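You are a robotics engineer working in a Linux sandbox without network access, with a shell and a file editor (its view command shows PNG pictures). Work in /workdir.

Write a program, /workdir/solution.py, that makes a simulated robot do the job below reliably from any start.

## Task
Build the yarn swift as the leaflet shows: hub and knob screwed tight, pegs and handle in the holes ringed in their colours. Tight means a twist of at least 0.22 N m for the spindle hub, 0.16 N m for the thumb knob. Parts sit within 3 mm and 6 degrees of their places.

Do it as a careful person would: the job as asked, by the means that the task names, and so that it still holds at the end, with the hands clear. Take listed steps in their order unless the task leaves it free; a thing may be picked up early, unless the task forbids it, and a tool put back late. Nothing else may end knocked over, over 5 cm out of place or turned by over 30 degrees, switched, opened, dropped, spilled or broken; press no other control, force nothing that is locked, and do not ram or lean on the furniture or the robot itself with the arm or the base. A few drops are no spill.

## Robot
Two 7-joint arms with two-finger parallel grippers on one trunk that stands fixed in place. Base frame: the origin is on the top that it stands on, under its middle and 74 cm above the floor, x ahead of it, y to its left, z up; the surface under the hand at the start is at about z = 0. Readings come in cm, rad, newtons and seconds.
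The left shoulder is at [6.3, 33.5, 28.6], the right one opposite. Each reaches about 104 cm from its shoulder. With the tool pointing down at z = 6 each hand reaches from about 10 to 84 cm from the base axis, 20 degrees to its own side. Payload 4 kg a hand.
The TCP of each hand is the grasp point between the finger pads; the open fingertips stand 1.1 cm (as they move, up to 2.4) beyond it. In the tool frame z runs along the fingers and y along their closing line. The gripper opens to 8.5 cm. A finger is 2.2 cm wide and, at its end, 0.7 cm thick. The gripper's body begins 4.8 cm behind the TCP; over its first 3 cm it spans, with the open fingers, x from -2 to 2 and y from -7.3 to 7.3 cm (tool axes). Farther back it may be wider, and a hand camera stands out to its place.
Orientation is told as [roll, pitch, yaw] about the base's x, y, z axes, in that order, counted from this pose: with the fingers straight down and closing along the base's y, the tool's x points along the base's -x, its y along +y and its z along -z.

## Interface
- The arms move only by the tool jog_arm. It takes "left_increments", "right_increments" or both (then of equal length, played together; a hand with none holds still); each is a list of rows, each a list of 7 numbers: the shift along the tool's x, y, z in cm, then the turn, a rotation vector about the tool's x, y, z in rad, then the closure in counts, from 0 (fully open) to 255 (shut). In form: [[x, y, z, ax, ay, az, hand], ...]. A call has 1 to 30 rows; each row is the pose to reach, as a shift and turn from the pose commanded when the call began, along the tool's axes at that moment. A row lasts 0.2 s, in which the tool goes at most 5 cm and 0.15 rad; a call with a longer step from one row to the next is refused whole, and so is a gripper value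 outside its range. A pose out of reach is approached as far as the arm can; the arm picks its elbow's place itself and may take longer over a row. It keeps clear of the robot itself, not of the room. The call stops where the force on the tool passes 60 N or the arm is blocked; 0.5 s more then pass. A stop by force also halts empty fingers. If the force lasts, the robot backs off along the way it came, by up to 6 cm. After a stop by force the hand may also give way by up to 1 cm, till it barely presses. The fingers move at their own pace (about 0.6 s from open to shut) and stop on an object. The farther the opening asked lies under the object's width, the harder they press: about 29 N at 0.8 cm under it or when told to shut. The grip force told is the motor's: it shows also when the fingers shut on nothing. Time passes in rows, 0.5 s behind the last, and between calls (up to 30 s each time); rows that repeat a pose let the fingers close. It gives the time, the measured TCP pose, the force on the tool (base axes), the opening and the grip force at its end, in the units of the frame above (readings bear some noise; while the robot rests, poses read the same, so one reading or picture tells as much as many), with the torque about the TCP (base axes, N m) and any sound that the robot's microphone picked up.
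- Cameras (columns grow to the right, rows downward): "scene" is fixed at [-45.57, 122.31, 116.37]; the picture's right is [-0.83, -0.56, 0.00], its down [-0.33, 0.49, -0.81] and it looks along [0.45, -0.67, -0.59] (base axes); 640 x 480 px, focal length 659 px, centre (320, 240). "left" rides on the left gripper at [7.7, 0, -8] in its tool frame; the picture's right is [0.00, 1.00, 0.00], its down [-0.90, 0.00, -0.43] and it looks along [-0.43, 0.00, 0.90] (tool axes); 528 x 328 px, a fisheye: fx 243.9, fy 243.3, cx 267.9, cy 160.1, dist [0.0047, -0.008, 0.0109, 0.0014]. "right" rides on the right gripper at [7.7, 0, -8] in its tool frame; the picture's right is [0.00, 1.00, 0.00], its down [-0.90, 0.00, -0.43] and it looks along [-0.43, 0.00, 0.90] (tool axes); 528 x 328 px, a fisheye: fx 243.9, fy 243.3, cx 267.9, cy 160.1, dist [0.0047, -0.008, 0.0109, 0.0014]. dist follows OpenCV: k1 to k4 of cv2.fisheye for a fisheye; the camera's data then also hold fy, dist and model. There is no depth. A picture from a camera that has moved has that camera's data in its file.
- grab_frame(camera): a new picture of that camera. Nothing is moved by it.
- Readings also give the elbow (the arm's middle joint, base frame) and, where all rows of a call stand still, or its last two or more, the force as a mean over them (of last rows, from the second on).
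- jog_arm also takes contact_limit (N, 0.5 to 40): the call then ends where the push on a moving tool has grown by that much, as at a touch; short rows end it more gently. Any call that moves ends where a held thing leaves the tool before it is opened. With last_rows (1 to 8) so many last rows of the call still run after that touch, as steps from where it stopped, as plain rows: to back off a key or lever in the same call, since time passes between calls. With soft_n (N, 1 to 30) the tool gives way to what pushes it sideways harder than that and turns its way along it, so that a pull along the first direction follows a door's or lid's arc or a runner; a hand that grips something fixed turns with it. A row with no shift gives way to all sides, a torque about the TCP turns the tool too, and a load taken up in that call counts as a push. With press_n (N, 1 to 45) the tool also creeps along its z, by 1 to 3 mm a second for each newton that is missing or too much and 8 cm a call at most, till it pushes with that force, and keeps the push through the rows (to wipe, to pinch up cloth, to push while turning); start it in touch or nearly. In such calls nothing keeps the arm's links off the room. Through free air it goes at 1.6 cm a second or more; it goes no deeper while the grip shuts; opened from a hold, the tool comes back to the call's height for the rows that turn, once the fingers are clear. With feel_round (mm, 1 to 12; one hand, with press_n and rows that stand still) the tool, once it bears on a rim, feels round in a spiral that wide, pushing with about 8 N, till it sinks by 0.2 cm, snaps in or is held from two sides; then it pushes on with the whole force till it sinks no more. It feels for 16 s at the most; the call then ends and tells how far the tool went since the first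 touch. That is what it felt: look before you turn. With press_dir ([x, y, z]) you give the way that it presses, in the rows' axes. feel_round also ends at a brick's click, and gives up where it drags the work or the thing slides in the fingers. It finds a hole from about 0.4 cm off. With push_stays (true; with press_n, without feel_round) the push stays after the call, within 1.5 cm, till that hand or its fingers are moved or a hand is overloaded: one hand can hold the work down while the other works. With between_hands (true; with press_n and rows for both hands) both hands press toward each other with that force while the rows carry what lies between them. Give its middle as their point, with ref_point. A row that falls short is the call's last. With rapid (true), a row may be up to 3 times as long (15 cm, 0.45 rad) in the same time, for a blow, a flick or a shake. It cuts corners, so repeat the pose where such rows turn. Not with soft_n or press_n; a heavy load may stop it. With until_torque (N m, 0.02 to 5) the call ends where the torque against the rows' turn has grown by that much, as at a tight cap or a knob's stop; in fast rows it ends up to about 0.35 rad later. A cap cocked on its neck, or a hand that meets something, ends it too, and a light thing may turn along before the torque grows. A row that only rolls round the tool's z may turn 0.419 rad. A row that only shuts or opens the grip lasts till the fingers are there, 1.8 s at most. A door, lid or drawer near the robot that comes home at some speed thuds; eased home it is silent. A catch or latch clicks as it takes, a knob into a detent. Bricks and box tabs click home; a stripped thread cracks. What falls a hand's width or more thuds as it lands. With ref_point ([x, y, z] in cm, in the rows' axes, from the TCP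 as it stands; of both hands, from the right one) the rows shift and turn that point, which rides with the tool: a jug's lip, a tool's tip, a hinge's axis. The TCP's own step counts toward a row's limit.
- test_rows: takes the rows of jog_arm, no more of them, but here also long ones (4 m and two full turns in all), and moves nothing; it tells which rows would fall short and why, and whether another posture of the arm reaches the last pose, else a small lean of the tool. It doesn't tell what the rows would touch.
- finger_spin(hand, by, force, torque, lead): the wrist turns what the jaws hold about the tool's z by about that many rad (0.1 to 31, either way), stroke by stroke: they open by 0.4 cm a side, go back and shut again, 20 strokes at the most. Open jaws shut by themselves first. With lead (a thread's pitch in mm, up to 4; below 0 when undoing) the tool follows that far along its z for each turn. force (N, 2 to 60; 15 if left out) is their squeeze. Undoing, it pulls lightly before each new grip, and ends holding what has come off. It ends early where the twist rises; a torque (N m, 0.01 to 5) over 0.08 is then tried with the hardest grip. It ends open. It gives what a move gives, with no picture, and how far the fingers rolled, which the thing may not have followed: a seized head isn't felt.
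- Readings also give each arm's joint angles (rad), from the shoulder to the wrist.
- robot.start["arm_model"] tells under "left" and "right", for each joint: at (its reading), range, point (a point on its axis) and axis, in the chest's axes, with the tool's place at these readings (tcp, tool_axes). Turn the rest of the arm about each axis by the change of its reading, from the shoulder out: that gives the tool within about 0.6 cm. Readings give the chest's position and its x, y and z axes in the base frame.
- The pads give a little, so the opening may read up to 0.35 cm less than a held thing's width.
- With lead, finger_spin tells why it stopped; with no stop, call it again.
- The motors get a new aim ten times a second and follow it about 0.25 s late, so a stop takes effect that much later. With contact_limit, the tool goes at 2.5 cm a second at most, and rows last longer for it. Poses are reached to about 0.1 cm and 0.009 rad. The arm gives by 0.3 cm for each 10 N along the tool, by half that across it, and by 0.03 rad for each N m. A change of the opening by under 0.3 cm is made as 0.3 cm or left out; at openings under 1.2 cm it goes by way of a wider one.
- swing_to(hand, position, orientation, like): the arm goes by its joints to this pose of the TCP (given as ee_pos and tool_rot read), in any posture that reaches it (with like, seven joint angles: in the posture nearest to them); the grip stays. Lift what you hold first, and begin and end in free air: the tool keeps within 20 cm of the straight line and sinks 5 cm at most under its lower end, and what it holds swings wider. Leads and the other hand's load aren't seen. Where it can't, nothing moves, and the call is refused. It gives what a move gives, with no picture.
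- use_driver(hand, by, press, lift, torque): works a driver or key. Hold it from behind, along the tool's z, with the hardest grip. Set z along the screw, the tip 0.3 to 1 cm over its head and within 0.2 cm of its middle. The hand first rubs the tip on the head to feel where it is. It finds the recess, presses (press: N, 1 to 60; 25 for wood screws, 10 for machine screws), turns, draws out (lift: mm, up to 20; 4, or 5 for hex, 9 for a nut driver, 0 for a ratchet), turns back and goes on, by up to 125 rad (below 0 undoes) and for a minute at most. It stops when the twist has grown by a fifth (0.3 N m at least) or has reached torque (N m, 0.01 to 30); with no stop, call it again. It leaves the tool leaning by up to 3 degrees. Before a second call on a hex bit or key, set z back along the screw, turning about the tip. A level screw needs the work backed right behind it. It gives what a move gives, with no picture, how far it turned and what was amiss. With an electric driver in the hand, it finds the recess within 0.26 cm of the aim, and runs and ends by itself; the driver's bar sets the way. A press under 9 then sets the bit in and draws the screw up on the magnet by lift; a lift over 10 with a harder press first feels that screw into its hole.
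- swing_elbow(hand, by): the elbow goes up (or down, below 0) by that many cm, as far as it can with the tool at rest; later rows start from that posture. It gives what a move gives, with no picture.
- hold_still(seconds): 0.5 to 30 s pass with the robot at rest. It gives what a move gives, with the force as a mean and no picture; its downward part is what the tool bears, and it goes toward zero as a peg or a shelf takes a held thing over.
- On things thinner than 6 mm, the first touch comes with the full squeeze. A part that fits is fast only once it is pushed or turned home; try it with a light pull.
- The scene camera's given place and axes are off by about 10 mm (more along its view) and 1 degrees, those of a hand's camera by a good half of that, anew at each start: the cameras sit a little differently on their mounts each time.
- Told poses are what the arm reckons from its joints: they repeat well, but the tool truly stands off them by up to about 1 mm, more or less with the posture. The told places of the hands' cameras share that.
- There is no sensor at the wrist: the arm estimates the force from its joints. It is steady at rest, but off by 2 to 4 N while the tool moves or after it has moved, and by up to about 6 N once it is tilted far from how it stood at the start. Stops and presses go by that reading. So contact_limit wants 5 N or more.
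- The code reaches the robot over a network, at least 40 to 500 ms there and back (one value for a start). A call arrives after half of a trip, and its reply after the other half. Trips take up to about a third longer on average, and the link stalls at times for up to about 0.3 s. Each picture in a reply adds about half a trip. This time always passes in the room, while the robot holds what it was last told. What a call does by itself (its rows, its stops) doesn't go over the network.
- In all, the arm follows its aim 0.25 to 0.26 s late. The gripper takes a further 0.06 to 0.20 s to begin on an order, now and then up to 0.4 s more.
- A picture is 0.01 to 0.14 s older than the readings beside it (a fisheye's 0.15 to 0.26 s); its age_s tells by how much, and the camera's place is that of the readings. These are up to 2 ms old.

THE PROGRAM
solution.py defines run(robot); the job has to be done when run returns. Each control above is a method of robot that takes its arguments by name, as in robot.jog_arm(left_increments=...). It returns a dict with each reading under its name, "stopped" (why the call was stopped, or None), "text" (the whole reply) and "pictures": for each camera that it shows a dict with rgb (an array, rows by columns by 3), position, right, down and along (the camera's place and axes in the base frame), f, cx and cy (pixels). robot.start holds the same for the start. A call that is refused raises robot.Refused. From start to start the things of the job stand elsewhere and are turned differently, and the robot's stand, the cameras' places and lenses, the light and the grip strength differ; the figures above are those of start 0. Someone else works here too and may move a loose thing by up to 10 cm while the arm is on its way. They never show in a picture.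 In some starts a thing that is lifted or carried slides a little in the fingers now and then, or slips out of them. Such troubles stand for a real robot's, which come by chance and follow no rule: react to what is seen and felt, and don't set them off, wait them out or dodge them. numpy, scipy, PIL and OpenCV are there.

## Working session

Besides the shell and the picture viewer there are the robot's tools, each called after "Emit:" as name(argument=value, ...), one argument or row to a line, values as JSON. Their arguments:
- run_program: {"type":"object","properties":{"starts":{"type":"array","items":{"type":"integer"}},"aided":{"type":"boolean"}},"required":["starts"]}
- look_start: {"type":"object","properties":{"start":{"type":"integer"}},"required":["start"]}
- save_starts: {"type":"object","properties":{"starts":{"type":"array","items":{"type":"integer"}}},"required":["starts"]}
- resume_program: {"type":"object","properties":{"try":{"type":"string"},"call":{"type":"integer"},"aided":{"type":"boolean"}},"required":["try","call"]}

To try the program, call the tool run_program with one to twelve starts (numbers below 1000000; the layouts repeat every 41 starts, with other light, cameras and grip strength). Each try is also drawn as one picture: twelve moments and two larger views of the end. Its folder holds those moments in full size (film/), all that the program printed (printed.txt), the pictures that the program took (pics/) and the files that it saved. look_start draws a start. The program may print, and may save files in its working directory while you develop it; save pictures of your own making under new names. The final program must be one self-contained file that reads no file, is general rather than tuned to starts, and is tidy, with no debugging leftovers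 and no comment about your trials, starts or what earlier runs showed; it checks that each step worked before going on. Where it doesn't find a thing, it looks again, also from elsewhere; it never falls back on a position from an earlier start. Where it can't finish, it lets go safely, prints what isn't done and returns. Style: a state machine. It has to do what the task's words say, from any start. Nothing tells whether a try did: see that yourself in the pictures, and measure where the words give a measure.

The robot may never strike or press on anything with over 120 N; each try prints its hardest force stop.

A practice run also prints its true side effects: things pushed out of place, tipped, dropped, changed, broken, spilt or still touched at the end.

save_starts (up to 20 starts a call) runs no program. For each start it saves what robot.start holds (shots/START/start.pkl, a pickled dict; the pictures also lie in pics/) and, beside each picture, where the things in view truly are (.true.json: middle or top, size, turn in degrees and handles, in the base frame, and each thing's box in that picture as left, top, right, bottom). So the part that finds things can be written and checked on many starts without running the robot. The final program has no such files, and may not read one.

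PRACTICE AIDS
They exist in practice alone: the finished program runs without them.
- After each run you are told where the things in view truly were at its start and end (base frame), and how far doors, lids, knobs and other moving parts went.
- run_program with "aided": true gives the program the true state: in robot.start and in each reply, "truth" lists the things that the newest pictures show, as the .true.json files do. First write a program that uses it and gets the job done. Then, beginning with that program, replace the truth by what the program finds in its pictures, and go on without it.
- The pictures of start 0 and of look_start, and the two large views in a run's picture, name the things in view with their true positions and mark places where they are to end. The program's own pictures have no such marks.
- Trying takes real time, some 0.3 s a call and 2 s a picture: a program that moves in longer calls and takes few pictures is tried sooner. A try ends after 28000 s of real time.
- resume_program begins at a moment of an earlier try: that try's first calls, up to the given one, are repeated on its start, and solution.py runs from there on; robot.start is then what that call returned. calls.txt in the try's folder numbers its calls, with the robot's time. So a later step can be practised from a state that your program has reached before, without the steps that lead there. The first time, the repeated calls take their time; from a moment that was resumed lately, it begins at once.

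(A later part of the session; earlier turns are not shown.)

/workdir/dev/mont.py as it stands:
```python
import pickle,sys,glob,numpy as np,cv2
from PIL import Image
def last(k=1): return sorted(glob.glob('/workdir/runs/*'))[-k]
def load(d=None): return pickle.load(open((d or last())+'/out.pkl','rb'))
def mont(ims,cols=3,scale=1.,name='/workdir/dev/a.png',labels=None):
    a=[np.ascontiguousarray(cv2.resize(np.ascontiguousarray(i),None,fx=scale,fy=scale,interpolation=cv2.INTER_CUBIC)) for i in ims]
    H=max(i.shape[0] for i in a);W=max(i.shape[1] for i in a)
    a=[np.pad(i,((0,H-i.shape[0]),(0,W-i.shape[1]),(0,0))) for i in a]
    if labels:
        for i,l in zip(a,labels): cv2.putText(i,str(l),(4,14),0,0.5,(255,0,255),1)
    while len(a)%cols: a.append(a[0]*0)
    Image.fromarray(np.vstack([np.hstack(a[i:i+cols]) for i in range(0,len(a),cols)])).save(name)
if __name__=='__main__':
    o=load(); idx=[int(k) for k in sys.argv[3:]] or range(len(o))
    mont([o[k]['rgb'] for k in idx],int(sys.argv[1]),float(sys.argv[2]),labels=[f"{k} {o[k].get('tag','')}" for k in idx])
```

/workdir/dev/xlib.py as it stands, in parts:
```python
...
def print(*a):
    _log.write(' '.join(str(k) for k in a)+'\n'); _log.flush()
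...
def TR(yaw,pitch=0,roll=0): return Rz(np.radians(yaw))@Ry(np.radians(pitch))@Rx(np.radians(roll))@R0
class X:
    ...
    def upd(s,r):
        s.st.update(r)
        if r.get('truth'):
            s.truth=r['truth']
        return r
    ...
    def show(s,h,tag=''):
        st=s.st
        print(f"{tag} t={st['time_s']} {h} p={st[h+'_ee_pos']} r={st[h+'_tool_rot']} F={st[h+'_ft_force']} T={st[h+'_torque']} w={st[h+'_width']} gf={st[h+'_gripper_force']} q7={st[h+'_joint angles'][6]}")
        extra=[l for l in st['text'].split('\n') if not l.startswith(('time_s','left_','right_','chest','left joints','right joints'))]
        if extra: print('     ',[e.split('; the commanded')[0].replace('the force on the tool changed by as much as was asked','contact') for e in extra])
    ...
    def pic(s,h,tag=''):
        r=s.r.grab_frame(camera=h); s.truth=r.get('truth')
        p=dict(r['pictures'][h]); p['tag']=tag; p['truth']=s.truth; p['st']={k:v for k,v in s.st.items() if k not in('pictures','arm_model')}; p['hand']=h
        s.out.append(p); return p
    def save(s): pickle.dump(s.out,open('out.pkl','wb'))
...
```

View /workdir/dev/a.png

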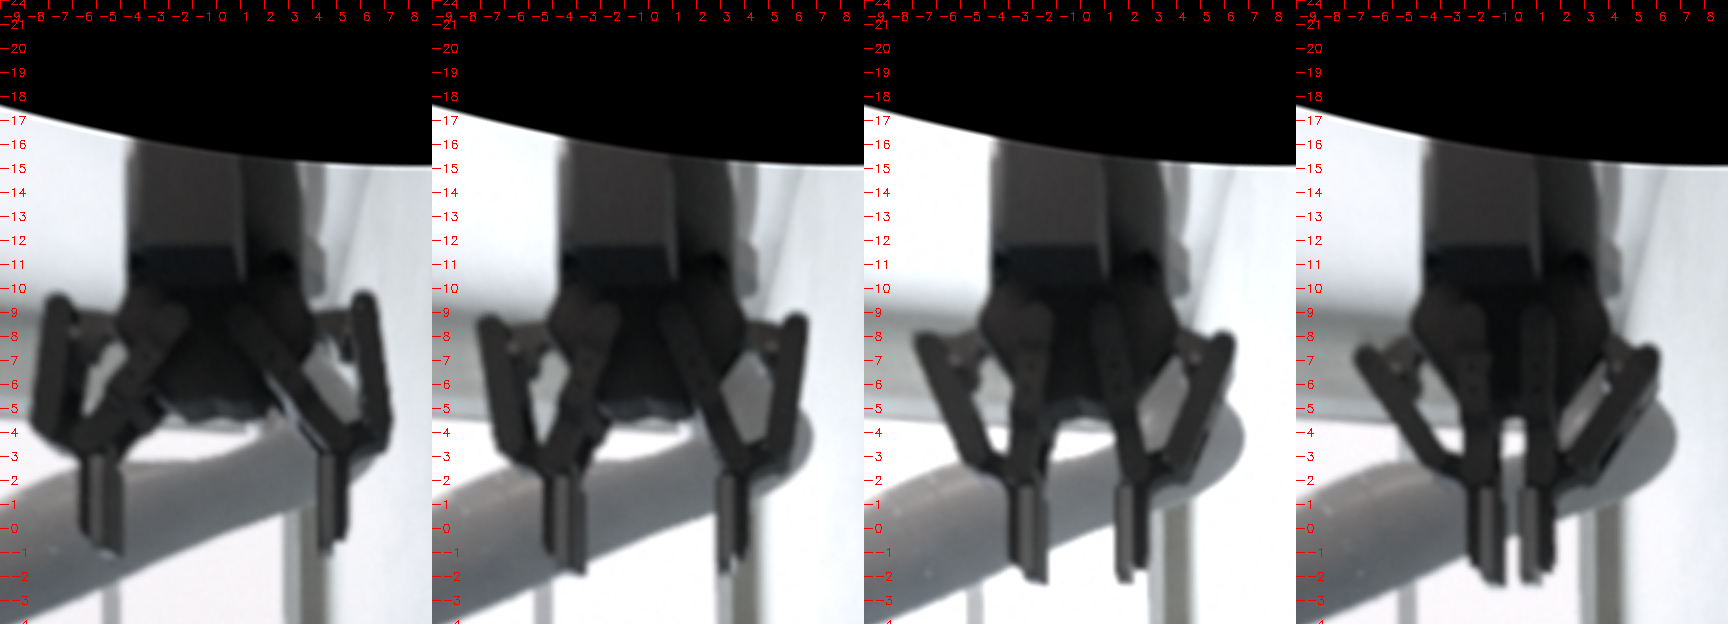

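```bash
mkdir -p /workdir/src; cd /workdir; cat > src/a_head.py <<'E'
"""Builds the yarn swift.

A state machine (class Builder) surveys the table with the hand cameras, calibrates them, chooses a
building site and then fetches, fits and checks one part after the other in the leaflet's order.
Lengths are in cm, angles in rad, forces in N and torques in N m; poses are 4 x 4 matrices in the base frame.
"""
import itertools

import cv2
import numpy as np
from scipy.spatial.transform import Rotation

deg = np.radians
UP = np.array([0.0, 0.0, 1.0])
TOOL_DOWN = np.diag([-1.0, 1.0, -1.0])


class Trouble(Exception):
    """A step did not go as planned; the state machine looks again and retries."""


# ---------------------------------------------------------------- poses

def turn(vector):
    return Rotation.from_rotvec(vector).as_matrix()


def rotvec(matrix):
    return Rotation.from_matrix(matrix[:3, :3]).as_rotvec()


def pose(position=(0, 0, 0), rotation=np.eye(3)):
    T = np.eye(4)
    T[:3, :3], T[:3, 3] = rotation, position
    return T


def flat_pose(x, y, z=0.0, yaw=0.0):
    c, s = np.cos(yaw), np.sin(yaw)
    return np.array([[c, -s, 0, x], [s, c, 0, y], [0, 0, 1, z], [0, 0, 0, 1.0]])


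def inverse(T):
    return pose(-T[:3, :3].T @ T[:3, 3], T[:3, :3].T)


def shifted(T, offset):
    return pose(T[:3, 3] + offset, T[:3, :3])


def apply(T, points):
    return points @ T[:3, :3].T + T[:3, 3]


def heading(angle):
    return np.array([np.cos(angle), np.sin(angle), 0.0])


def azimuth(vector):
    return np.arctan2(vector[1], vector[0])


def wrap(angle, period=2 * np.pi):
    return (angle + period / 2) % period - period / 2


def norm(vector):
    return np.linalg.norm(vector, axis=-1)


def tool_pose(position, yaw, lean=0.0, bank=0.0):
    """The tool pointing down, its camera looking along yaw; lean > 0 lays the hand over away from its camera."""
    return pose(position, turn(UP * yaw) @ turn([bank, lean, 0]) @ TOOL_DOWN)


def tool_angles(T):
    """Yaw, lean and bank of a tool pose: the inverse of tool_pose."""
    M = T[:3, :3] @ TOOL_DOWN
    axis = np.cross(M[2], UP)
    swing = axis * np.arctan2(norm(axis), M[2, 2]) / max(norm(axis), 1e-9)
    return azimuth((M @ turn(-swing))[:, 0]), swing[1], swing[0]

E
cat > dev/s1.py <<'E'
import pickle,time
def run(robot):
    x=X(robot); t0=time.time()
    for h in ('left','right'):
        p=dict(robot.start['pictures'][h]); p['hand']=h; p['tag']='start'; p['truth']=robot.start.get('truth'); p['st']={k:v for k,v in robot.start.items() if k not in('pictures','arm_model')}; x.out.append(p)
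    def both(tg):
        rows={}
        n=0; plan={}
        for h,(pos,yaw) in tg.items():
            p,R=x.pose(h); by=33 if h=='left' else -33
            az0=np.arctan2(p[1]-by,p[0]-6); az1=np.arctan2(pos[1]-by,pos[0]-6)
            cur=np.arctan2(-R[1,0],-R[0,0]); a=az0+(cur-az0)%(2*np.pi); b=az1+(np.radians(yaw)-az1)%(2*np.pi)
            plan[h]=(p,R,np.array(pos,float),a,b); n=max(n,int(np.ceil(max(abs(a-b)/.14,np.linalg.norm(p-pos)/4))))
        for h,(p,R,pos,a,b) in plan.items():
            rr=[]
            for k in list(range(1,n+1))+[n]:
                t=k/n; q=p+(pos-p)*t; q[2]=p[2]+(pos[2]-p[2])*min(1,t*2)
                rr.append(list(map(float,np.r_[R.T@(q-p),Rot.from_matrix(R.T@TR(np.degrees(a+(b-a)*t))).as_rotvec()]))+[0])
            rows[h+'_increments']=rr
        r=x.upd(robot.jog_arm(**rows)); x.show('left'); x.show('right')
    cur=[x.st[h+'_joint angles'][6] for h in ('left','right')]
    L=[70,160,250] if cur[0]>0 else [250,160,70]; Rr=[110,200,290] if cur[1]>0 else [290,200,110]
    for a,b in zip(L,Rr):
        both({'left':((36,21,44),a),'right':((36,-21,44),b)})
        x.pic('left',f'survey {a}'); x.pic('right',f'survey {b}')
    print('real',t0,time.time()-t0)
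    x.save()
E
cat dev/xlib.py dev/s1.py > solution.py
```

```text
(no output)
```

Emit:
run_program(
  starts=[0,2,8,11,15,22],
  aided=true,
)

```text
start 0: the program crashed; ended at 0 s after 1 calls; force stops 0; side effects: none; picture: runs/015_start0/film.png
truly, at the start (base frame, cm): studded foot bar middle [25.3, -2.8, 2.1], turned -14.0 degrees; cross foot bar middle [31.9, 12.0, 1.4], turned -162.0 degrees; bearing ring middle [50.9, 36.4, 0.4], turned 87.0 degrees; bearing ring middle [17.7, 36.9, 0.4], turned 12.0 degrees; lower arm middle [35.7, 29.6, 1.1], turned 179.0 degrees; upper arm middle [28.6, -20.1, 1.1], turned -16.0 degrees; skein peg middle [28.7, -31.2, 5.8], turned 2.0 degrees; skein peg middle [33.2, -31.1, 5.8], turned 2.0 degrees; skein peg middle [37.7, -30.9, 5.8], turned 2.0 degrees; skein peg middle [42.2, -30.8, 5.8], turned 2.0 degrees; winding handle middle [17.9, -33.0, 2.7], turned 123.0 degrees; spindle hub middle [40.5, 43.2, 1.8], turned 40.0 degrees; thumb knob middle [24.0, -41.6, 1.2], turned 84.0 degrees; yarn swift leaflet middle [65.6, 1.3, 13.3], turned -87.0 degrees; peg block middle [33.2, -31.1, 1.2], turned -88.0 degrees
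truly, at the end (base frame, cm): studded foot bar middle [25.3, -2.8, 2.1], turned -14.0 degrees; cross foot bar middle [31.9, 12.0, 1.4], turned -162.0 degrees; bearing ring middle [50.9, 36.4, 0.4], turned 87.0 degrees; bearing ring middle [17.7, 36.9, 0.4], turned 12.0 degrees; lower arm middle [35.7, 29.6, 1.1], turned 179.0 degrees; upper arm middle [28.6, -20.1, 1.1], turned -16.0 degrees; skein peg middle [28.7, -31.2, 5.8], turned 2.0 degrees; skein peg middle [33.2, -31.1, 5.8], turned 2.0 degrees; skein peg middle [37.7, -30.9, 5.8], turned 2.0 degrees; skein peg middle [42.2, -30.8, 5.8], turned 2.0 degrees; winding handle middle [17.9, -33.0, 2.7], turned 123.0 degrees; spindle hub middle [40.5, 43.2, 1.8], turned 40.0 degrees; thumb knob middle [24.0, -41.6, 1.2], turned 84.0 degrees; yarn swift leaflet middle [65.6, 1.3, 13.3], turned -87.0 degrees; peg block middle [33.2, -31.1, 1.2], turned -88.0 degrees
Traceback (most recent call last):
  File "solution.py", line 102, in run
    both({'left':((36,21,44),a),'right':((36,-21,44),b)})
    ~~~~^^^^^^^^^^^^^^^^^^^^^^^^^^^^^^^^^^^^^^^^^^^^^^^^^
  File "solution.py", line 98, in both
    r=x.upd(robot.jog_arm(**rows)); x.show('left'); x.show('right')
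            ~~~~~~~~~~~~~^^^^^^^^
Refused: the rows must be a list of 1 to 30 entries

start 2: the program crashed; ended at 0 s after 1 calls; force stops 0; side effects: none; picture: runs/015_start2/film.png
truly, at the start (base frame, cm): studded foot bar middle [39.9, -16.4, 2.1], turned -101.0 degrees; cross foot bar middle [21.7, -2.0, 1.4], turned 47.0 degrees; bearing ring middle [32.6, 26.6, 0.4], turned 146.0 degrees; bearing ring middle [8.7, 16.1, 0.4], turned -96.0 degrees; lower arm middle [13.0, -2.3, 1.1], turned -137.0 degrees; upper arm middle [49.9, -34.1, 1.1], turned 52.0 degrees; skein peg middle [67.2, -37.1, 5.8], turned 60.0 degrees; skein peg middle [69.4, -33.2, 5.8], turned 60.0 degrees; skein peg middle [71.7, -29.3, 5.8], turned 60.0 degrees; skein peg middle [73.9, -25.4, 5.8], turned 60.0 degrees; winding handle middle [61.9, -48.3, 2.7], turned -130.0 degrees; spindle hub middle [19.1, -16.8, 1.8], turned -96.0 degrees; thumb knob middle [30.2, -36.7, 1.2], turned 26.0 degrees; yarn swift leaflet middle [58.2, 5.5, 13.3], turned -45.0 degrees; peg block middle [69.4, -33.2, 1.2], turned -30.0 degrees
truly, at the end (base frame, cm): studded foot bar middle [39.9, -16.4, 2.1], turned -101.0 degrees; cross foot bar middle [21.7, -2.0, 1.4], turned 47.0 degrees; bearing ring middle [32.6, 26.6, 0.4], turned 146.0 degrees; bearing ring middle [8.7, 16.1, 0.4], turned -96.0 degrees; lower arm middle [13.0, -2.3, 1.1], turned -137.0 degrees; upper arm middle [49.9, -34.1, 1.1], turned 52.0 degrees; skein peg middle [67.2, -37.1, 5.8], turned 60.0 degrees; skein peg middle [69.4, -33.2, 5.8], turned 60.0 degrees; skein peg middle [71.7, -29.3, 5.8], turned 60.0 degrees; skein peg middle [73.9, -25.4, 5.8], turned 60.0 degrees; winding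 handle middle [61.9, -48.3, 2.7], turned -130.0 degrees; spindle hub middle [19.1, -16.8, 1.8], turned -96.0 degrees; thumb knob middle [30.2, -36.7, 1.2], turned 26.0 degrees; yarn swift leaflet middle [58.2, 5.5, 13.3], turned -45.0 degrees; peg block middle [69.4, -33.2, 1.2], turned -30.0 degrees
Traceback (most recent call last):
  File "solution.py", line 102, in run
    both({'left':((36,21,44),a),'right':((36,-21,44),b)})
    ~~~~^^^^^^^^^^^^^^^^^^^^^^^^^^^^^^^^^^^^^^^^^^^^^^^^^
  File "solution.py", line 98, in both
    r=x.upd(robot.jog_arm(**rows)); x.show('left'); x.show('right')
            ~~~~~~~~~~~~~^^^^^^^^
Refused: the rows must be a list of 1 to 30 entries

start 8: the program crashed; ended at 0 s after 1 calls; force stops 0; side effects: none; picture: runs/015_start8/film.png
truly, at the start (base frame, cm): studded foot bar middle [20.0, 18.8, 2.1], turned 68.0 degrees; cross foot bar middle [47.2, 18.2, 1.4], turned 102.0 degrees; bearing ring middle [27.8, 57.2, 0.4], turned 111.0 degrees; bearing ring middle [37.4, 24.9, 0.4], turned 115.0 degrees; lower arm middle [29.4, 43.4, 1.1], turned -10.0 degrees; upper arm middle [48.4, -22.2, 1.1], turned 2.0 degrees; skein peg middle [39.7, -2.3, 5.8], turned -30.0 degrees; skein peg middle [43.6, -4.6, 5.8], turned -30.0 degrees; skein peg middle [47.5, -6.8, 5.8], turned -30.0 degrees; skein peg middle [51.4, -9.1, 5.8], turned -30.0 degrees; winding handle middle [15.6, -7.5, 2.7], turned -156.0 degrees; spindle hub middle [50.0, 52.4, 1.8], turned 10.0 degrees; thumb knob middle [30.6, 26.0, 1.2], turned 161.0 degrees; peg block middle [43.6, -4.6, 1.2], turned -120.0 degrees; yarn swift leaflet middle [66.4, 21.7, 13.3], turned -89.0 degrees
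truly, at the end (base frame, cm): studded foot bar middle [20.0, 18.8, 2.1], turned 68.0 degrees; cross foot bar middle [47.2, 18.2, 1.4], turned 102.0 degrees; bearing ring middle [27.8, 57.2, 0.4], turned 111.0 degrees; bearing ring middle [37.4, 24.9, 0.4], turned 115.0 degrees; lower arm middle [29.4, 43.4, 1.1], turned -10.0 degrees; upper arm middle [48.4, -22.2, 1.1], turned 2.0 degrees; skein peg middle [39.7, -2.3, 5.8], turned -30.0 degrees; skein peg middle [43.6, -4.6, 5.8], turned -30.0 degrees; skein peg middle [47.5, -6.8, 5.8], turned -30.0 degrees; skein peg middle [51.4, -9.1, 5.8], turned -30.0 degrees; winding handle middle [15.6, -7.5, 2.7], turned -156.0 degrees; spindle hub middle [50.0, 52.4, 1.8], turned 10.0 degrees; thumb knob middle [30.6, 26.0, 1.2], turned 161.0 degrees; peg block middle [43.6, -4.6, 1.2], turned -120.0 degrees; yarn swift leaflet middle [66.4, 21.7, 13.3], turned -89.0 degrees
Traceback (most recent call last):
  File "solution.py", line 102, in run
    both({'left':((36,21,44),a),'right':((36,-21,44),b)})
    ~~~~^^^^^^^^^^^^^^^^^^^^^^^^^^^^^^^^^^^^^^^^^^^^^^^^^
  File "solution.py", line 98, in both
    r=x.upd(robot.jog_arm(**rows)); x.show('left'); x.show('right')
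            ~~~~~~~~~~~~~^^^^^^^^
Refused: the rows must be a list of 1 to 30 entries

start 11: the program crashed; ended at 0 s after 1 calls; force stops 0; side effects: none; picture: runs/015_start11/film.png
truly, at the start (base frame, cm): studded foot bar middle [35.2, 28.8, 2.1], turned 20.0 degrees; cross foot bar middle [21.4, 7.2, 1.4], turned -35.0 degrees; bearing ring middle [19.2, 56.4, 0.4], turned -4.0 degrees; bearing ring middle [47.6, 52.4, 0.4], turned -71.0 degrees; lower arm middle [13.8, 42.3, 1.1], turned 178.0 degrees; upper arm middle [40.0, -30.0, 1.1], turned -168.0 degrees; skein peg middle [23.8, -12.4, 5.8], turned 11.0 degrees; skein peg middle [28.2, -11.5, 5.8], turned 11.0 degrees; skein peg middle [32.6, -10.7, 5.8], turned 11.0 degrees; skein peg middle [37.0, -9.8, 5.8], turned 11.0 degrees; winding handle middle [43.9, -14.1, 2.7], turned -130.0 degrees; spindle hub middle [16.6, 30.2, 1.8], turned 75.0 degrees; thumb knob middle [4.4, -15.1, 1.2], turned -77.0 degrees; peg block middle [28.2, -11.5, 1.2], turned -79.0 degrees; yarn swift leaflet middle [60.9, 17.8, 13.3], turned -92.0 degrees
truly, at the end (base frame, cm): studded foot bar middle [35.2, 28.8, 2.1], turned 20.0 degrees; cross foot bar middle [21.4, 7.2, 1.4], turned -35.0 degrees; bearing ring middle [19.2, 56.4, 0.4], turned -4.0 degrees; bearing ring middle [47.6, 52.4, 0.4], turned -71.0 degrees; lower arm middle [13.8, 42.3, 1.1], turned 178.0 degrees; upper arm middle [40.0, -30.0, 1.1], turned -168.0 degrees; skein peg middle [23.8, -12.4, 5.8], turned 11.0 degrees; skein peg middle [28.2, -11.5, 5.8], turned 11.0 degrees; skein peg middle [32.6, -10.7, 5.8], turned 11.0 degrees; skein peg middle [37.0, -9.8, 5.8], turned 11.0 degrees; winding handle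 middle [43.9, -14.1, 2.7], turned -130.0 degrees; spindle hub middle [16.6, 30.2, 1.8], turned 75.0 degrees; thumb knob middle [4.4, -15.1, 1.2], turned -77.0 degrees; peg block middle [28.2, -11.5, 1.2], turned -79.0 degrees; yarn swift leaflet middle [60.9, 17.8, 13.3], turned -92.0 degrees
Traceback (most recent call last):
  File "solution.py", line 102, in run
    both({'left':((36,21,44),a),'right':((36,-21,44),b)})
    ~~~~^^^^^^^^^^^^^^^^^^^^^^^^^^^^^^^^^^^^^^^^^^^^^^^^^
  File "solution.py", line 98, in both
    r=x.upd(robot.jog_arm(**rows)); x.show('left'); x.show('right')
            ~~~~~~~~~~~~~^^^^^^^^
Refused: the rows must be a list of 1 to 30 entries

start 15: the program crashed; ended at 0 s after 1 calls; force stops 0; side effects: none; picture: runs/015_start15/film.png
truly, at the start (base frame, cm): studded foot bar middle [28.1, 8.6, 2.1], turned 4.0 degrees; cross foot bar middle [26.3, 32.2, 1.4], turned 5.0 degrees; bearing ring middle [19.7, 44.4, 0.4], turned -164.0 degrees; bearing ring middle [14.3, 20.5, 0.4], turned 77.0 degrees; lower arm middle [35.4, 38.8, 1.1], turned 0.0 degrees; upper arm middle [22.7, -13.5, 1.1], turned 5.0 degrees; skein peg middle [18.5, -24.4, 5.8], turned 9.0 degrees; skein peg middle [22.9, -23.7, 5.8], turned 9.0 degrees; skein peg middle [27.4, -23.0, 5.8], turned 9.0 degrees; skein peg middle [31.8, -22.3, 5.8], turned 9.0 degrees; winding handle middle [38.8, -5.2, 2.7], turned 116.0 degrees; spindle hub middle [5.8, 48.8, 1.8], turned 5.0 degrees; thumb knob middle [44.3, -4.6, 1.2], turned 47.0 degrees; yarn swift leaflet middle [61.1, 8.1, 13.3], turned -90.0 degrees; peg block middle [22.9, -23.7, 1.2], turned -81.0 degrees
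truly, at the end (base frame, cm): studded foot bar middle [28.1, 8.6, 2.1], turned 4.0 degrees; cross foot bar middle [26.3, 32.2, 1.4], turned 5.0 degrees; bearing ring middle [19.7, 44.4, 0.4], turned -164.0 degrees; bearing ring middle [14.3, 20.5, 0.4], turned 77.0 degrees; lower arm middle [35.4, 38.8, 1.1], turned 0.0 degrees; upper arm middle [22.7, -13.5, 1.1], turned 5.0 degrees; skein peg middle [18.5, -24.4, 5.8], turned 9.0 degrees; skein peg middle [22.9, -23.7, 5.8], turned 9.0 degrees; skein peg middle [27.4, -23.0, 5.8], turned 9.0 degrees; skein peg middle [31.8, -22.3, 5.8], turned 9.0 degrees; winding handle middle [38.8, -5.2, 2.7], turned 116.0 degrees; spindle hub middle [5.8, 48.8, 1.8], turned 5.0 degrees; thumb knob middle [44.3, -4.6, 1.2], turned 47.0 degrees; yarn swift leaflet middle [61.1, 8.1, 13.3], turned -90.0 degrees; peg block middle [22.9, -23.7, 1.2], turned -81.0 degrees
Traceback (most recent call last):
  File "solution.py", line 102, in run
    both({'left':((36,21,44),a),'right':((36,-21,44),b)})
    ~~~~^^^^^^^^^^^^^^^^^^^^^^^^^^^^^^^^^^^^^^^^^^^^^^^^^
  File "solution.py", line 98, in both
    r=x.upd(robot.jog_arm(**rows)); x.show('left'); x.show('right')
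            ~~~~~~~~~~~~~^^^^^^^^
Refused: the rows must be a list of 1 to 30 entries

start 22: the program crashed; ended at 0 s after 1 calls; force stops 0; side effects: none; picture: runs/015_start22/film.png
truly, at the start (base frame, cm): studded foot bar middle [26.9, 31.4, 2.1], turned 155.0 degrees; cross foot bar middle [31.9, 7.4, 1.4], turned -57.0 degrees; bearing ring middle [4.6, 44.9, 0.4], turned -4.0 degrees; bearing ring middle [46.0, 28.1, 0.4], turned 19.0 degrees; lower arm middle [38.4, 58.7, 1.1], turned -119.0 degrees; upper arm middle [39.9, -10.6, 1.1], turned 4.0 degrees; skein peg middle [27.5, -18.0, 5.8], turned 0.0 degrees; skein peg middle [32.0, -17.9, 5.8], turned 0.0 degrees; skein peg middle [36.5, -17.9, 5.8], turned 0.0 degrees; skein peg middle [41.0, -17.9, 5.8], turned 0.0 degrees; winding handle middle [43.5, -25.8, 2.7], turned -3.0 degrees; spindle hub middle [20.5, 51.1, 1.8], turned -49.0 degrees; thumb knob middle [28.3, -31.6, 1.2], turned 15.0 degrees; yarn swift leaflet middle [61.7, 18.0, 13.3], turned -90.0 degrees; peg block middle [32.0, -17.9, 1.2], turned -90.0 degrees
truly, at the end (base frame, cm): studded foot bar middle [26.9, 31.4, 2.1], turned 155.0 degrees; cross foot bar middle [31.9, 7.4, 1.4], turned -57.0 degrees; bearing ring middle [4.6, 44.9, 0.4], turned -4.0 degrees; bearing ring middle [46.0, 28.1, 0.4], turned 19.0 degrees; lower arm middle [38.4, 58.7, 1.1], turned -119.0 degrees; upper arm middle [39.9, -10.6, 1.1], turned 4.0 degrees; skein peg middle [27.5, -18.0, 5.8], turned 0.0 degrees; skein peg middle [32.0, -17.9, 5.8], turned 0.0 degrees; skein peg middle [36.5, -17.9, 5.8], turned 0.0 degrees; skein peg middle [41.0, -17.9, 5.8], turned 0.0 degrees; winding handle middle [43.5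, -25.8, 2.7], turned -3.0 degrees; spindle hub middle [20.5, 51.1, 1.8], turned -49.0 degrees; thumb knob middle [28.3, -31.6, 1.2], turned 15.0 degrees; yarn swift leaflet middle [61.7, 18.0, 13.3], turned -90.0 degrees; peg block middle [32.0, -17.9, 1.2], turned -90.0 degrees
Traceback (most recent call last):
  File "solution.py", line 102, in run
    both({'left':((36,21,44),a),'right':((36,-21,44),b)})
    ~~~~^^^^^^^^^^^^^^^^^^^^^^^^^^^^^^^^^^^^^^^^^^^^^^^^^
  File "solution.py", line 98, in both
    r=x.upd(robot.jog_arm(**rows)); x.show('left'); x.show('right')
            ~~~~~~~~~~~~~^^^^^^^^
Refused: the rows must be a list of 1 to 30 entries
```

```bash
cd /workdir; cat > dev/s1.py <<'E'
import pickle,time
def run(robot):
    x=X(robot); t0=time.time()
    for h in ('left','right'):
        p=dict(robot.start['pictures'][h]); p['hand']=h; p['tag']='start'; p['truth']=robot.start.get('truth'); p['st']={k:v for k,v in robot.start.items() if k not in('pictures','arm_model')}; x.out.append(p)
    def both(tg):
      for _ in range(3):
        rows={}
        n=0; plan={}
        for h,(pos,yaw) in tg.items():
            p,R=x.pose(h); by=33 if h=='left' else -33
            az0=np.arctan2(p[1]-by,p[0]-6); az1=np.arctan2(pos[1]-by,pos[0]-6)
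            tw=np.pi-x.st[h+'_joint angles'][6]
            cur=np.arctan2(-R[1,0],-R[0,0]); a=az0+tw+(cur-az0-tw+np.pi)%(2*np.pi)-np.pi; b=az1+(np.radians(yaw)-az1)%(2*np.pi)
            plan[h]=(p,R,np.array(pos,float),a,b); n=max(n,int(np.ceil(max(abs(a-b)/.14,np.linalg.norm(p-pos)/3))))
        for h,(p,R,pos,a,b) in plan.items():
            rr=[]
            for k in list(range(1,n+1))+[n]:
                t=k/n; q=p+(pos-p)*t; q[2]=p[2]+(pos[2]-p[2])*min(1,t*1.4)
                rr.append(list(map(float,np.r_[R.T@(q-p),Rot.from_matrix(R.T@TR(np.degrees(a+(b-a)*t))).as_rotvec()]))+[0])
            rows[h+'_increments']=rr[:30]
        r=x.upd(robot.jog_arm(**rows)); x.show('left'); x.show('right')
        if n<30: break
    cur=[x.st[h+'_joint angles'][6] for h in ('left','right')]
    L=[70,160,250] if cur[0]>0 else [250,160,70]; Rr=[110,200,290] if cur[1]>0 else [290,200,110]
    for a,b in zip(L,Rr):
        both({'left':((36,21,44),a),'right':((36,-21,44),b)})
        x.pic('left',f'survey {a}'); x.pic('right',f'survey {b}')
    print('real',t0,time.time()-t0)
    x.save()
E
cat dev/xlib.py dev/s1.py > solution.py
```

```text
(no output)
```

Emit:
run_program(
  starts=[2,8,15],
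  aided=true,
)

```text
start 2: the program ran to its end; ended at 4 s after 9 calls; force stops 0; side effects: none; picture: runs/016_start2/film.png
truly, at the start (base frame, cm): studded foot bar middle [39.9, -16.4, 2.1], turned -101.0 degrees; cross foot bar middle [21.7, -2.0, 1.4], turned 47.0 degrees; bearing ring middle [32.6, 26.6, 0.4], turned 146.0 degrees; bearing ring middle [8.7, 16.1, 0.4], turned -96.0 degrees; lower arm middle [13.0, -2.3, 1.1], turned -137.0 degrees; upper arm middle [49.9, -34.1, 1.1], turned 52.0 degrees; skein peg middle [67.2, -37.1, 5.8], turned 60.0 degrees; skein peg middle [69.4, -33.2, 5.8], turned 60.0 degrees; skein peg middle [71.7, -29.3, 5.8], turned 60.0 degrees; skein peg middle [73.9, -25.4, 5.8], turned 60.0 degrees; winding handle middle [61.9, -48.3, 2.7], turned -130.0 degrees; spindle hub middle [19.1, -16.8, 1.8], turned -96.0 degrees; thumb knob middle [30.2, -36.7, 1.2], turned 26.0 degrees; yarn swift leaflet middle [58.2, 5.5, 13.3], turned -45.0 degrees; peg block middle [69.4, -33.2, 1.2], turned -30.0 degrees
truly, at the end (base frame, cm): studded foot bar middle [39.9, -16.4, 2.1], turned -101.0 degrees; cross foot bar middle [21.7, -2.0, 1.4], turned 47.0 degrees; bearing ring middle [32.6, 26.6, 0.4], turned 146.0 degrees; bearing ring middle [8.7, 16.1, 0.4], turned -96.0 degrees; lower arm middle [13.0, -2.3, 1.1], turned -137.0 degrees; upper arm middle [49.9, -34.1, 1.1], turned 52.0 degrees; skein peg middle [67.2, -37.1, 5.8], turned 60.0 degrees; skein peg middle [69.4, -33.2, 5.8], turned 60.0 degrees; skein peg middle [71.7, -29.3, 5.8], turned 60.0 degrees; skein peg middle [73.9, -25.4, 5.8], turned 60.0 degrees; winding handle middle [61.9, -48.3, 2.7], turned -130.0 degrees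; spindle hub middle [19.1, -16.8, 1.8], turned -96.0 degrees; thumb knob middle [30.2, -36.7, 1.2], turned 26.0 degrees; yarn swift leaflet middle [58.2, 5.5, 13.3], turned -45.0 degrees

start 8: the program ran to its end; ended at 6 s after 9 calls; force stops 0; side effects: none; picture: runs/016_start8/film.png
truly, at the start (base frame, cm): studded foot bar middle [20.0, 18.8, 2.1], turned 68.0 degrees; cross foot bar middle [47.2, 18.2, 1.4], turned 102.0 degrees; bearing ring middle [27.8, 57.2, 0.4], turned 111.0 degrees; bearing ring middle [37.4, 24.9, 0.4], turned 115.0 degrees; lower arm middle [29.4, 43.4, 1.1], turned -10.0 degrees; upper arm middle [48.4, -22.2, 1.1], turned 2.0 degrees; skein peg middle [39.7, -2.3, 5.8], turned -30.0 degrees; skein peg middle [43.6, -4.6, 5.8], turned -30.0 degrees; skein peg middle [47.5, -6.8, 5.8], turned -30.0 degrees; skein peg middle [51.4, -9.1, 5.8], turned -30.0 degrees; winding handle middle [15.6, -7.5, 2.7], turned -156.0 degrees; spindle hub middle [50.0, 52.4, 1.8], turned 10.0 degrees; thumb knob middle [30.6, 26.0, 1.2], turned 161.0 degrees; peg block middle [43.6, -4.6, 1.2], turned -120.0 degrees; yarn swift leaflet middle [66.4, 21.7, 13.3], turned -89.0 degrees
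truly, at the end (base frame, cm): studded foot bar middle [20.0, 18.8, 2.1], turned 68.0 degrees; cross foot bar middle [47.2, 18.2, 1.4], turned 102.0 degrees; bearing ring middle [27.8, 57.2, 0.4], turned 111.0 degrees; bearing ring middle [37.4, 24.9, 0.4], turned 115.0 degrees; lower arm middle [29.4, 43.4, 1.1], turned -10.0 degrees; upper arm middle [48.4, -22.2, 1.1], turned 2.0 degrees; skein peg middle [39.7, -2.3, 5.8], turned -30.0 degrees; skein peg middle [43.6, -4.6, 5.8], turned -30.0 degrees; skein peg middle [47.5, -6.8, 5.8], turned -30.0 degrees; skein peg middle [51.4, -9.1, 5.8], turned -30.0 degrees; winding handle middle [15.6, -7.5, 2.7], turned -156.0 degrees; spindle hub middle [50.0, 52.4, 1.8], turned 10.0 degrees; thumb knob middle [30.6, 26.0, 1.2], turned 161.0 degrees; peg block middle [43.6, -4.6, 1.2], turned -120.0 degrees

start 15: the program ran to its end; ended at 5 s after 9 calls; force stops 0; side effects: none; picture: runs/016_start15/film.png
truly, at the start (base frame, cm): studded foot bar middle [28.1, 8.6, 2.1], turned 4.0 degrees; cross foot bar middle [26.3, 32.2, 1.4], turned 5.0 degrees; bearing ring middle [19.7, 44.4, 0.4], turned -164.0 degrees; bearing ring middle [14.3, 20.5, 0.4], turned 77.0 degrees; lower arm middle [35.4, 38.8, 1.1], turned 0.0 degrees; upper arm middle [22.7, -13.5, 1.1], turned 5.0 degrees; skein peg middle [18.5, -24.4, 5.8], turned 9.0 degrees; skein peg middle [22.9, -23.7, 5.8], turned 9.0 degrees; skein peg middle [27.4, -23.0, 5.8], turned 9.0 degrees; skein peg middle [31.8, -22.3, 5.8], turned 9.0 degrees; winding handle middle [38.8, -5.2, 2.7], turned 116.0 degrees; spindle hub middle [5.8, 48.8, 1.8], turned 5.0 degrees; thumb knob middle [44.3, -4.6, 1.2], turned 47.0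 degrees; yarn swift leaflet middle [61.1, 8.1, 13.3], turned -90.0 degrees; peg block middle [22.9, -23.7, 1.2], turned -81.0 degrees
truly, at the end (base frame, cm): studded foot bar middle [28.1, 8.6, 2.1], turned 4.0 degrees; cross foot bar middle [26.3, 32.2, 1.4], turned 5.0 degrees; bearing ring middle [19.7, 44.4, 0.4], turned -164.0 degrees; bearing ring middle [14.3, 20.5, 0.4], turned 77.0 degrees; lower arm middle [35.4, 38.8, 1.1], turned 0.0 degrees; upper arm middle [22.7, -13.5, 1.1], turned 5.0 degrees; skein peg middle [18.5, -24.4, 5.8], turned 9.0 degrees; skein peg middle [22.9, -23.7, 5.8], turned 9.0 degrees; skein peg middle [27.4, -23.0, 5.8], turned 9.0 degrees; skein peg middle [31.8, -22.3, 5.8], turned 9.0 degrees; winding handle middle [38.8, -5.2, 2.7], turned 116.0 degrees; spindle hub middle [5.8, 48.8, 1.8], turned 5.0 degrees; thumb knob middle [44.3, -4.6, 1.2], turned 47.0 degrees; yarn swift leaflet middle [61.1, 8.1, 13.3], turned -90.0 degrees; peg block middle [22.9, -23.7, 1.2], turned -81.0 degrees
```

```bash
cd /workdir; tail -n1 runs/016*/log.txt; cut -c1-200 runs/016_start2/log.txt; python3 - <<'E'
import sys
sys.path.insert(0,'/workdir/dev')
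from mont import *
o=load('/workdir/runs/016_start2')+load('/workdir/runs/016_start15')[2:]
o=o[2:]
mont([p['rgb'] for p in o],3,1,labels=[p['hand']+p['tag'] for p in o])
E
```

```text
==> runs/016_start15/log.txt <==
real 1798199428.6040063 15.896307706832886

==> runs/016_start2/log.txt <==
real 1798199429.4434137 15.155438423156738

==> runs/016_start8/log.txt <==
real 1798199430.592457 16.143014192581177
 t=2.1 left p=[41.47, 15.93, 43.78] r=[-0.004, 0.005, 0.857] F=[2.5, -1.5, -2.7] T=[0.32, 0.36, -0.02] w=8.53 gf=0.1 q7=1.794
      ['right hand out of reach, approached as far as the arm can: row 7 (row 7: joint 6, 7 at its end (1 is at the shoulder); short by 1.9 cm and 0.087 rad)']
 t=2.1 right p=[38.26, -28.2, 42.5] r=[0.0, 0.0, -0.773] F=[-0.5, -0.2, 0.4] T=[-0.01, -0.09, 0.2] w=8.53 gf=0.0 q7=-3.063
      ['right hand out of reach, approached as far as the arm can: row 7 (row 7: joint 6, 7 at its end (1 is at the shoulder); short by 1.9 cm and 0.087 rad)']
 t=3.1 left p=[41.1, 16.24, 43.74] r=[0.0, -0.007, 0.981] F=[3.9, 0.9, 0.0] T=[-0.12, 0.71, -0.05] w=8.53 gf=0.2 q7=1.669
      ['right hand out of reach, approached as far as the arm can: row 1 (row 1: joint 6, 7 at its end (1 is at the shoulder); short by 0.6 cm and 0.122 rad)']
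 t=3.1 right p=[38.26, -28.25, 42.41] r=[0.0, 0.002, -0.773] F=[-0.9, -0.1, 1.1] T=[-0.02, -0.19, 0.21] w=8.53 gf=0.0 q7=-3.061
      ['right hand out of reach, approached as far as the arm can: row 1 (row 1: joint 6, 7 at its end (1 is at the shoulder); short by 0.6 cm and 0.122 rad)']
 t=4.0 left p=[40.89, 16.34, 43.73] r=[0.004, -0.003, 1.115] F=[2.1, 1.0, -1.1] T=[-0.07, 0.44, -0.16] w=8.53 gf=0.0 q7=1.541
      ['right hand out of reach, approached as far as the arm can: row 1 (row 1: joint 6, 7 at its end (1 is at the shoulder); short by 0.4 cm and 0.14 rad)']
 t=4.0 right p=[38.2, -28.27, 42.37] r=[0.007, -0.004, -0.782] F=[-1.1, -1.4, 1.9] T=[0.24, -0.19, 0.26] w=8.53 gf=0.0 q7=-3.063
      ['right hand out of reach, approached as far as the arm can: row 1 (row 1: joint 6, 7 at its end (1 is at the shoulder); short by 0.4 cm and 0.14 rad)']
real 1798199429.4434137 15.155438423156738
```

View /workdir/dev/a.png

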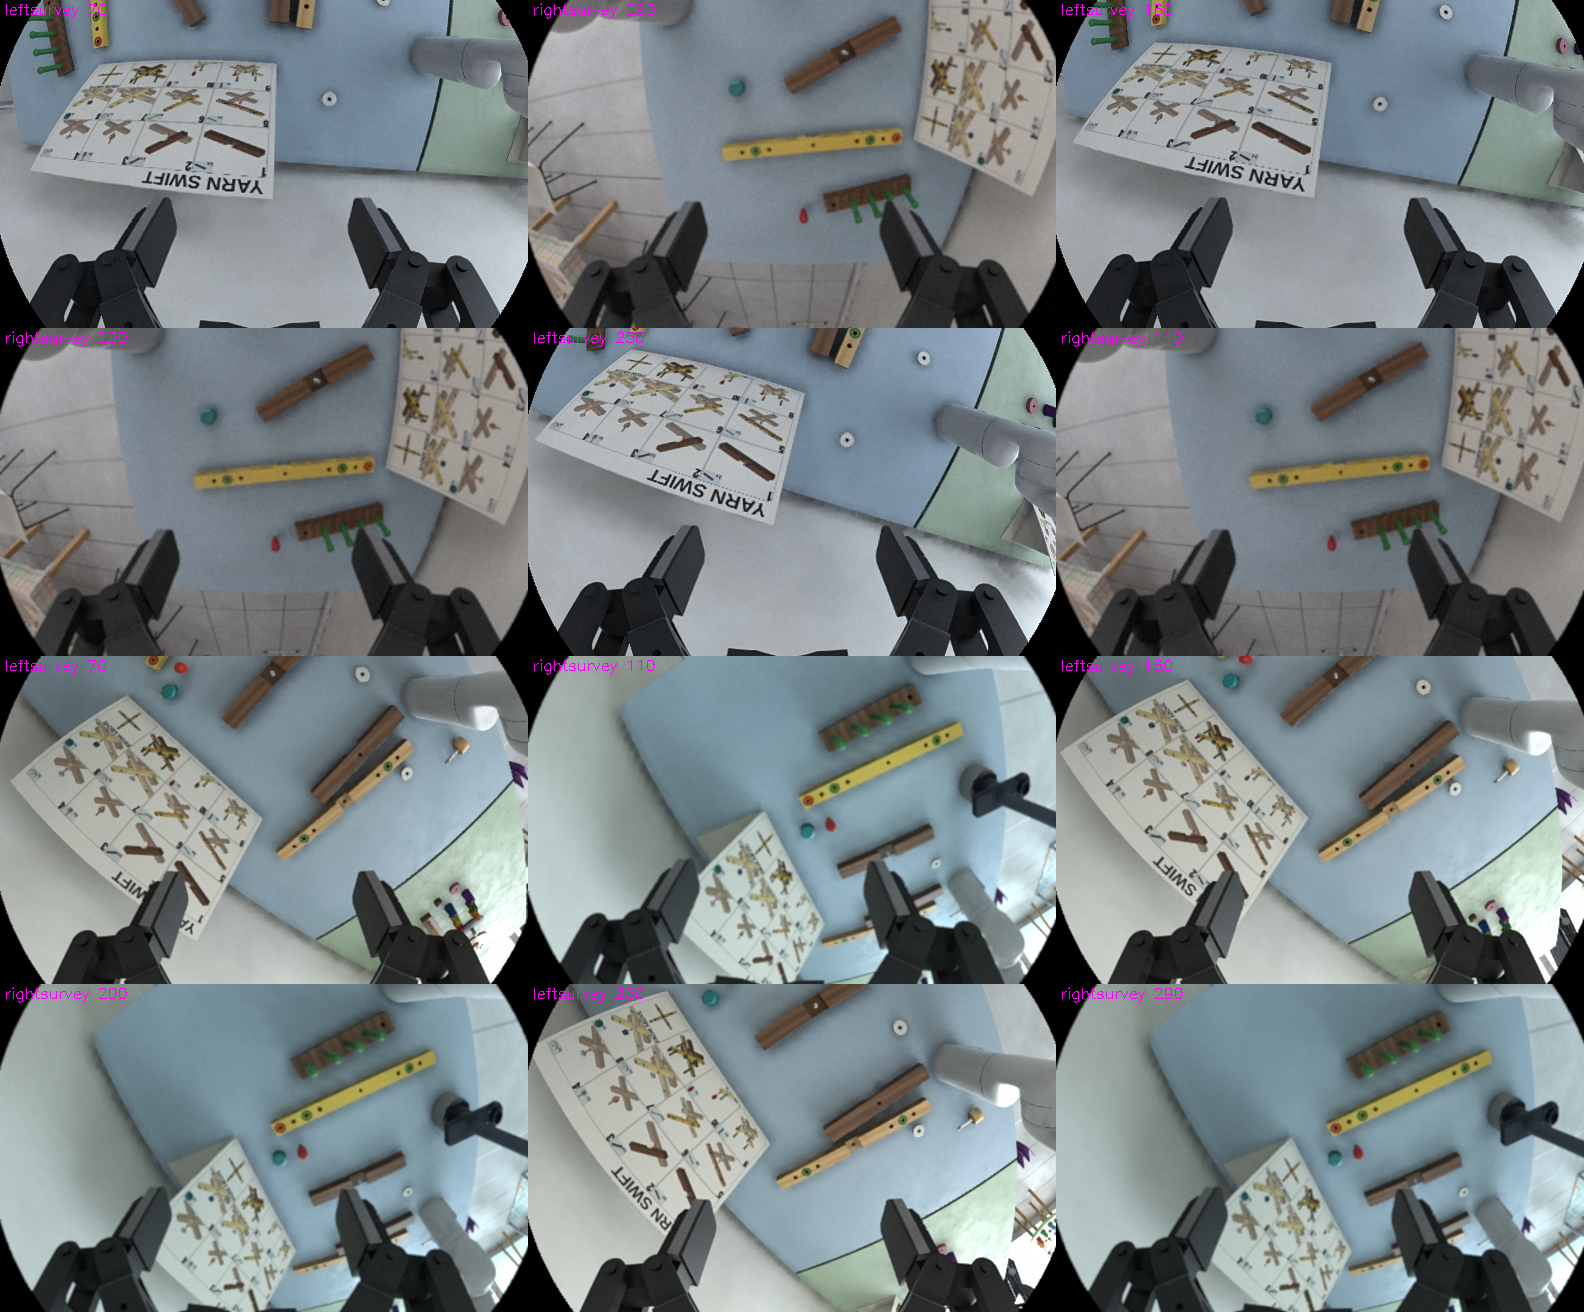

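```bash
cd /workdir; sed -i "s/tw=np.pi-x.st\[h+'_joint angles'\]\[6\]/tw=np.pi-np.sign(by)*x.st[h+'_joint angles'][6]/; s/Rr=\[110,200,290\] if cur\[1\]>0/Rr=[110,200,290] if cur[1]<0/" dev/s1.py; cat dev/xlib.py dev/s1.py > solution.py
```

```text
(no output)
```

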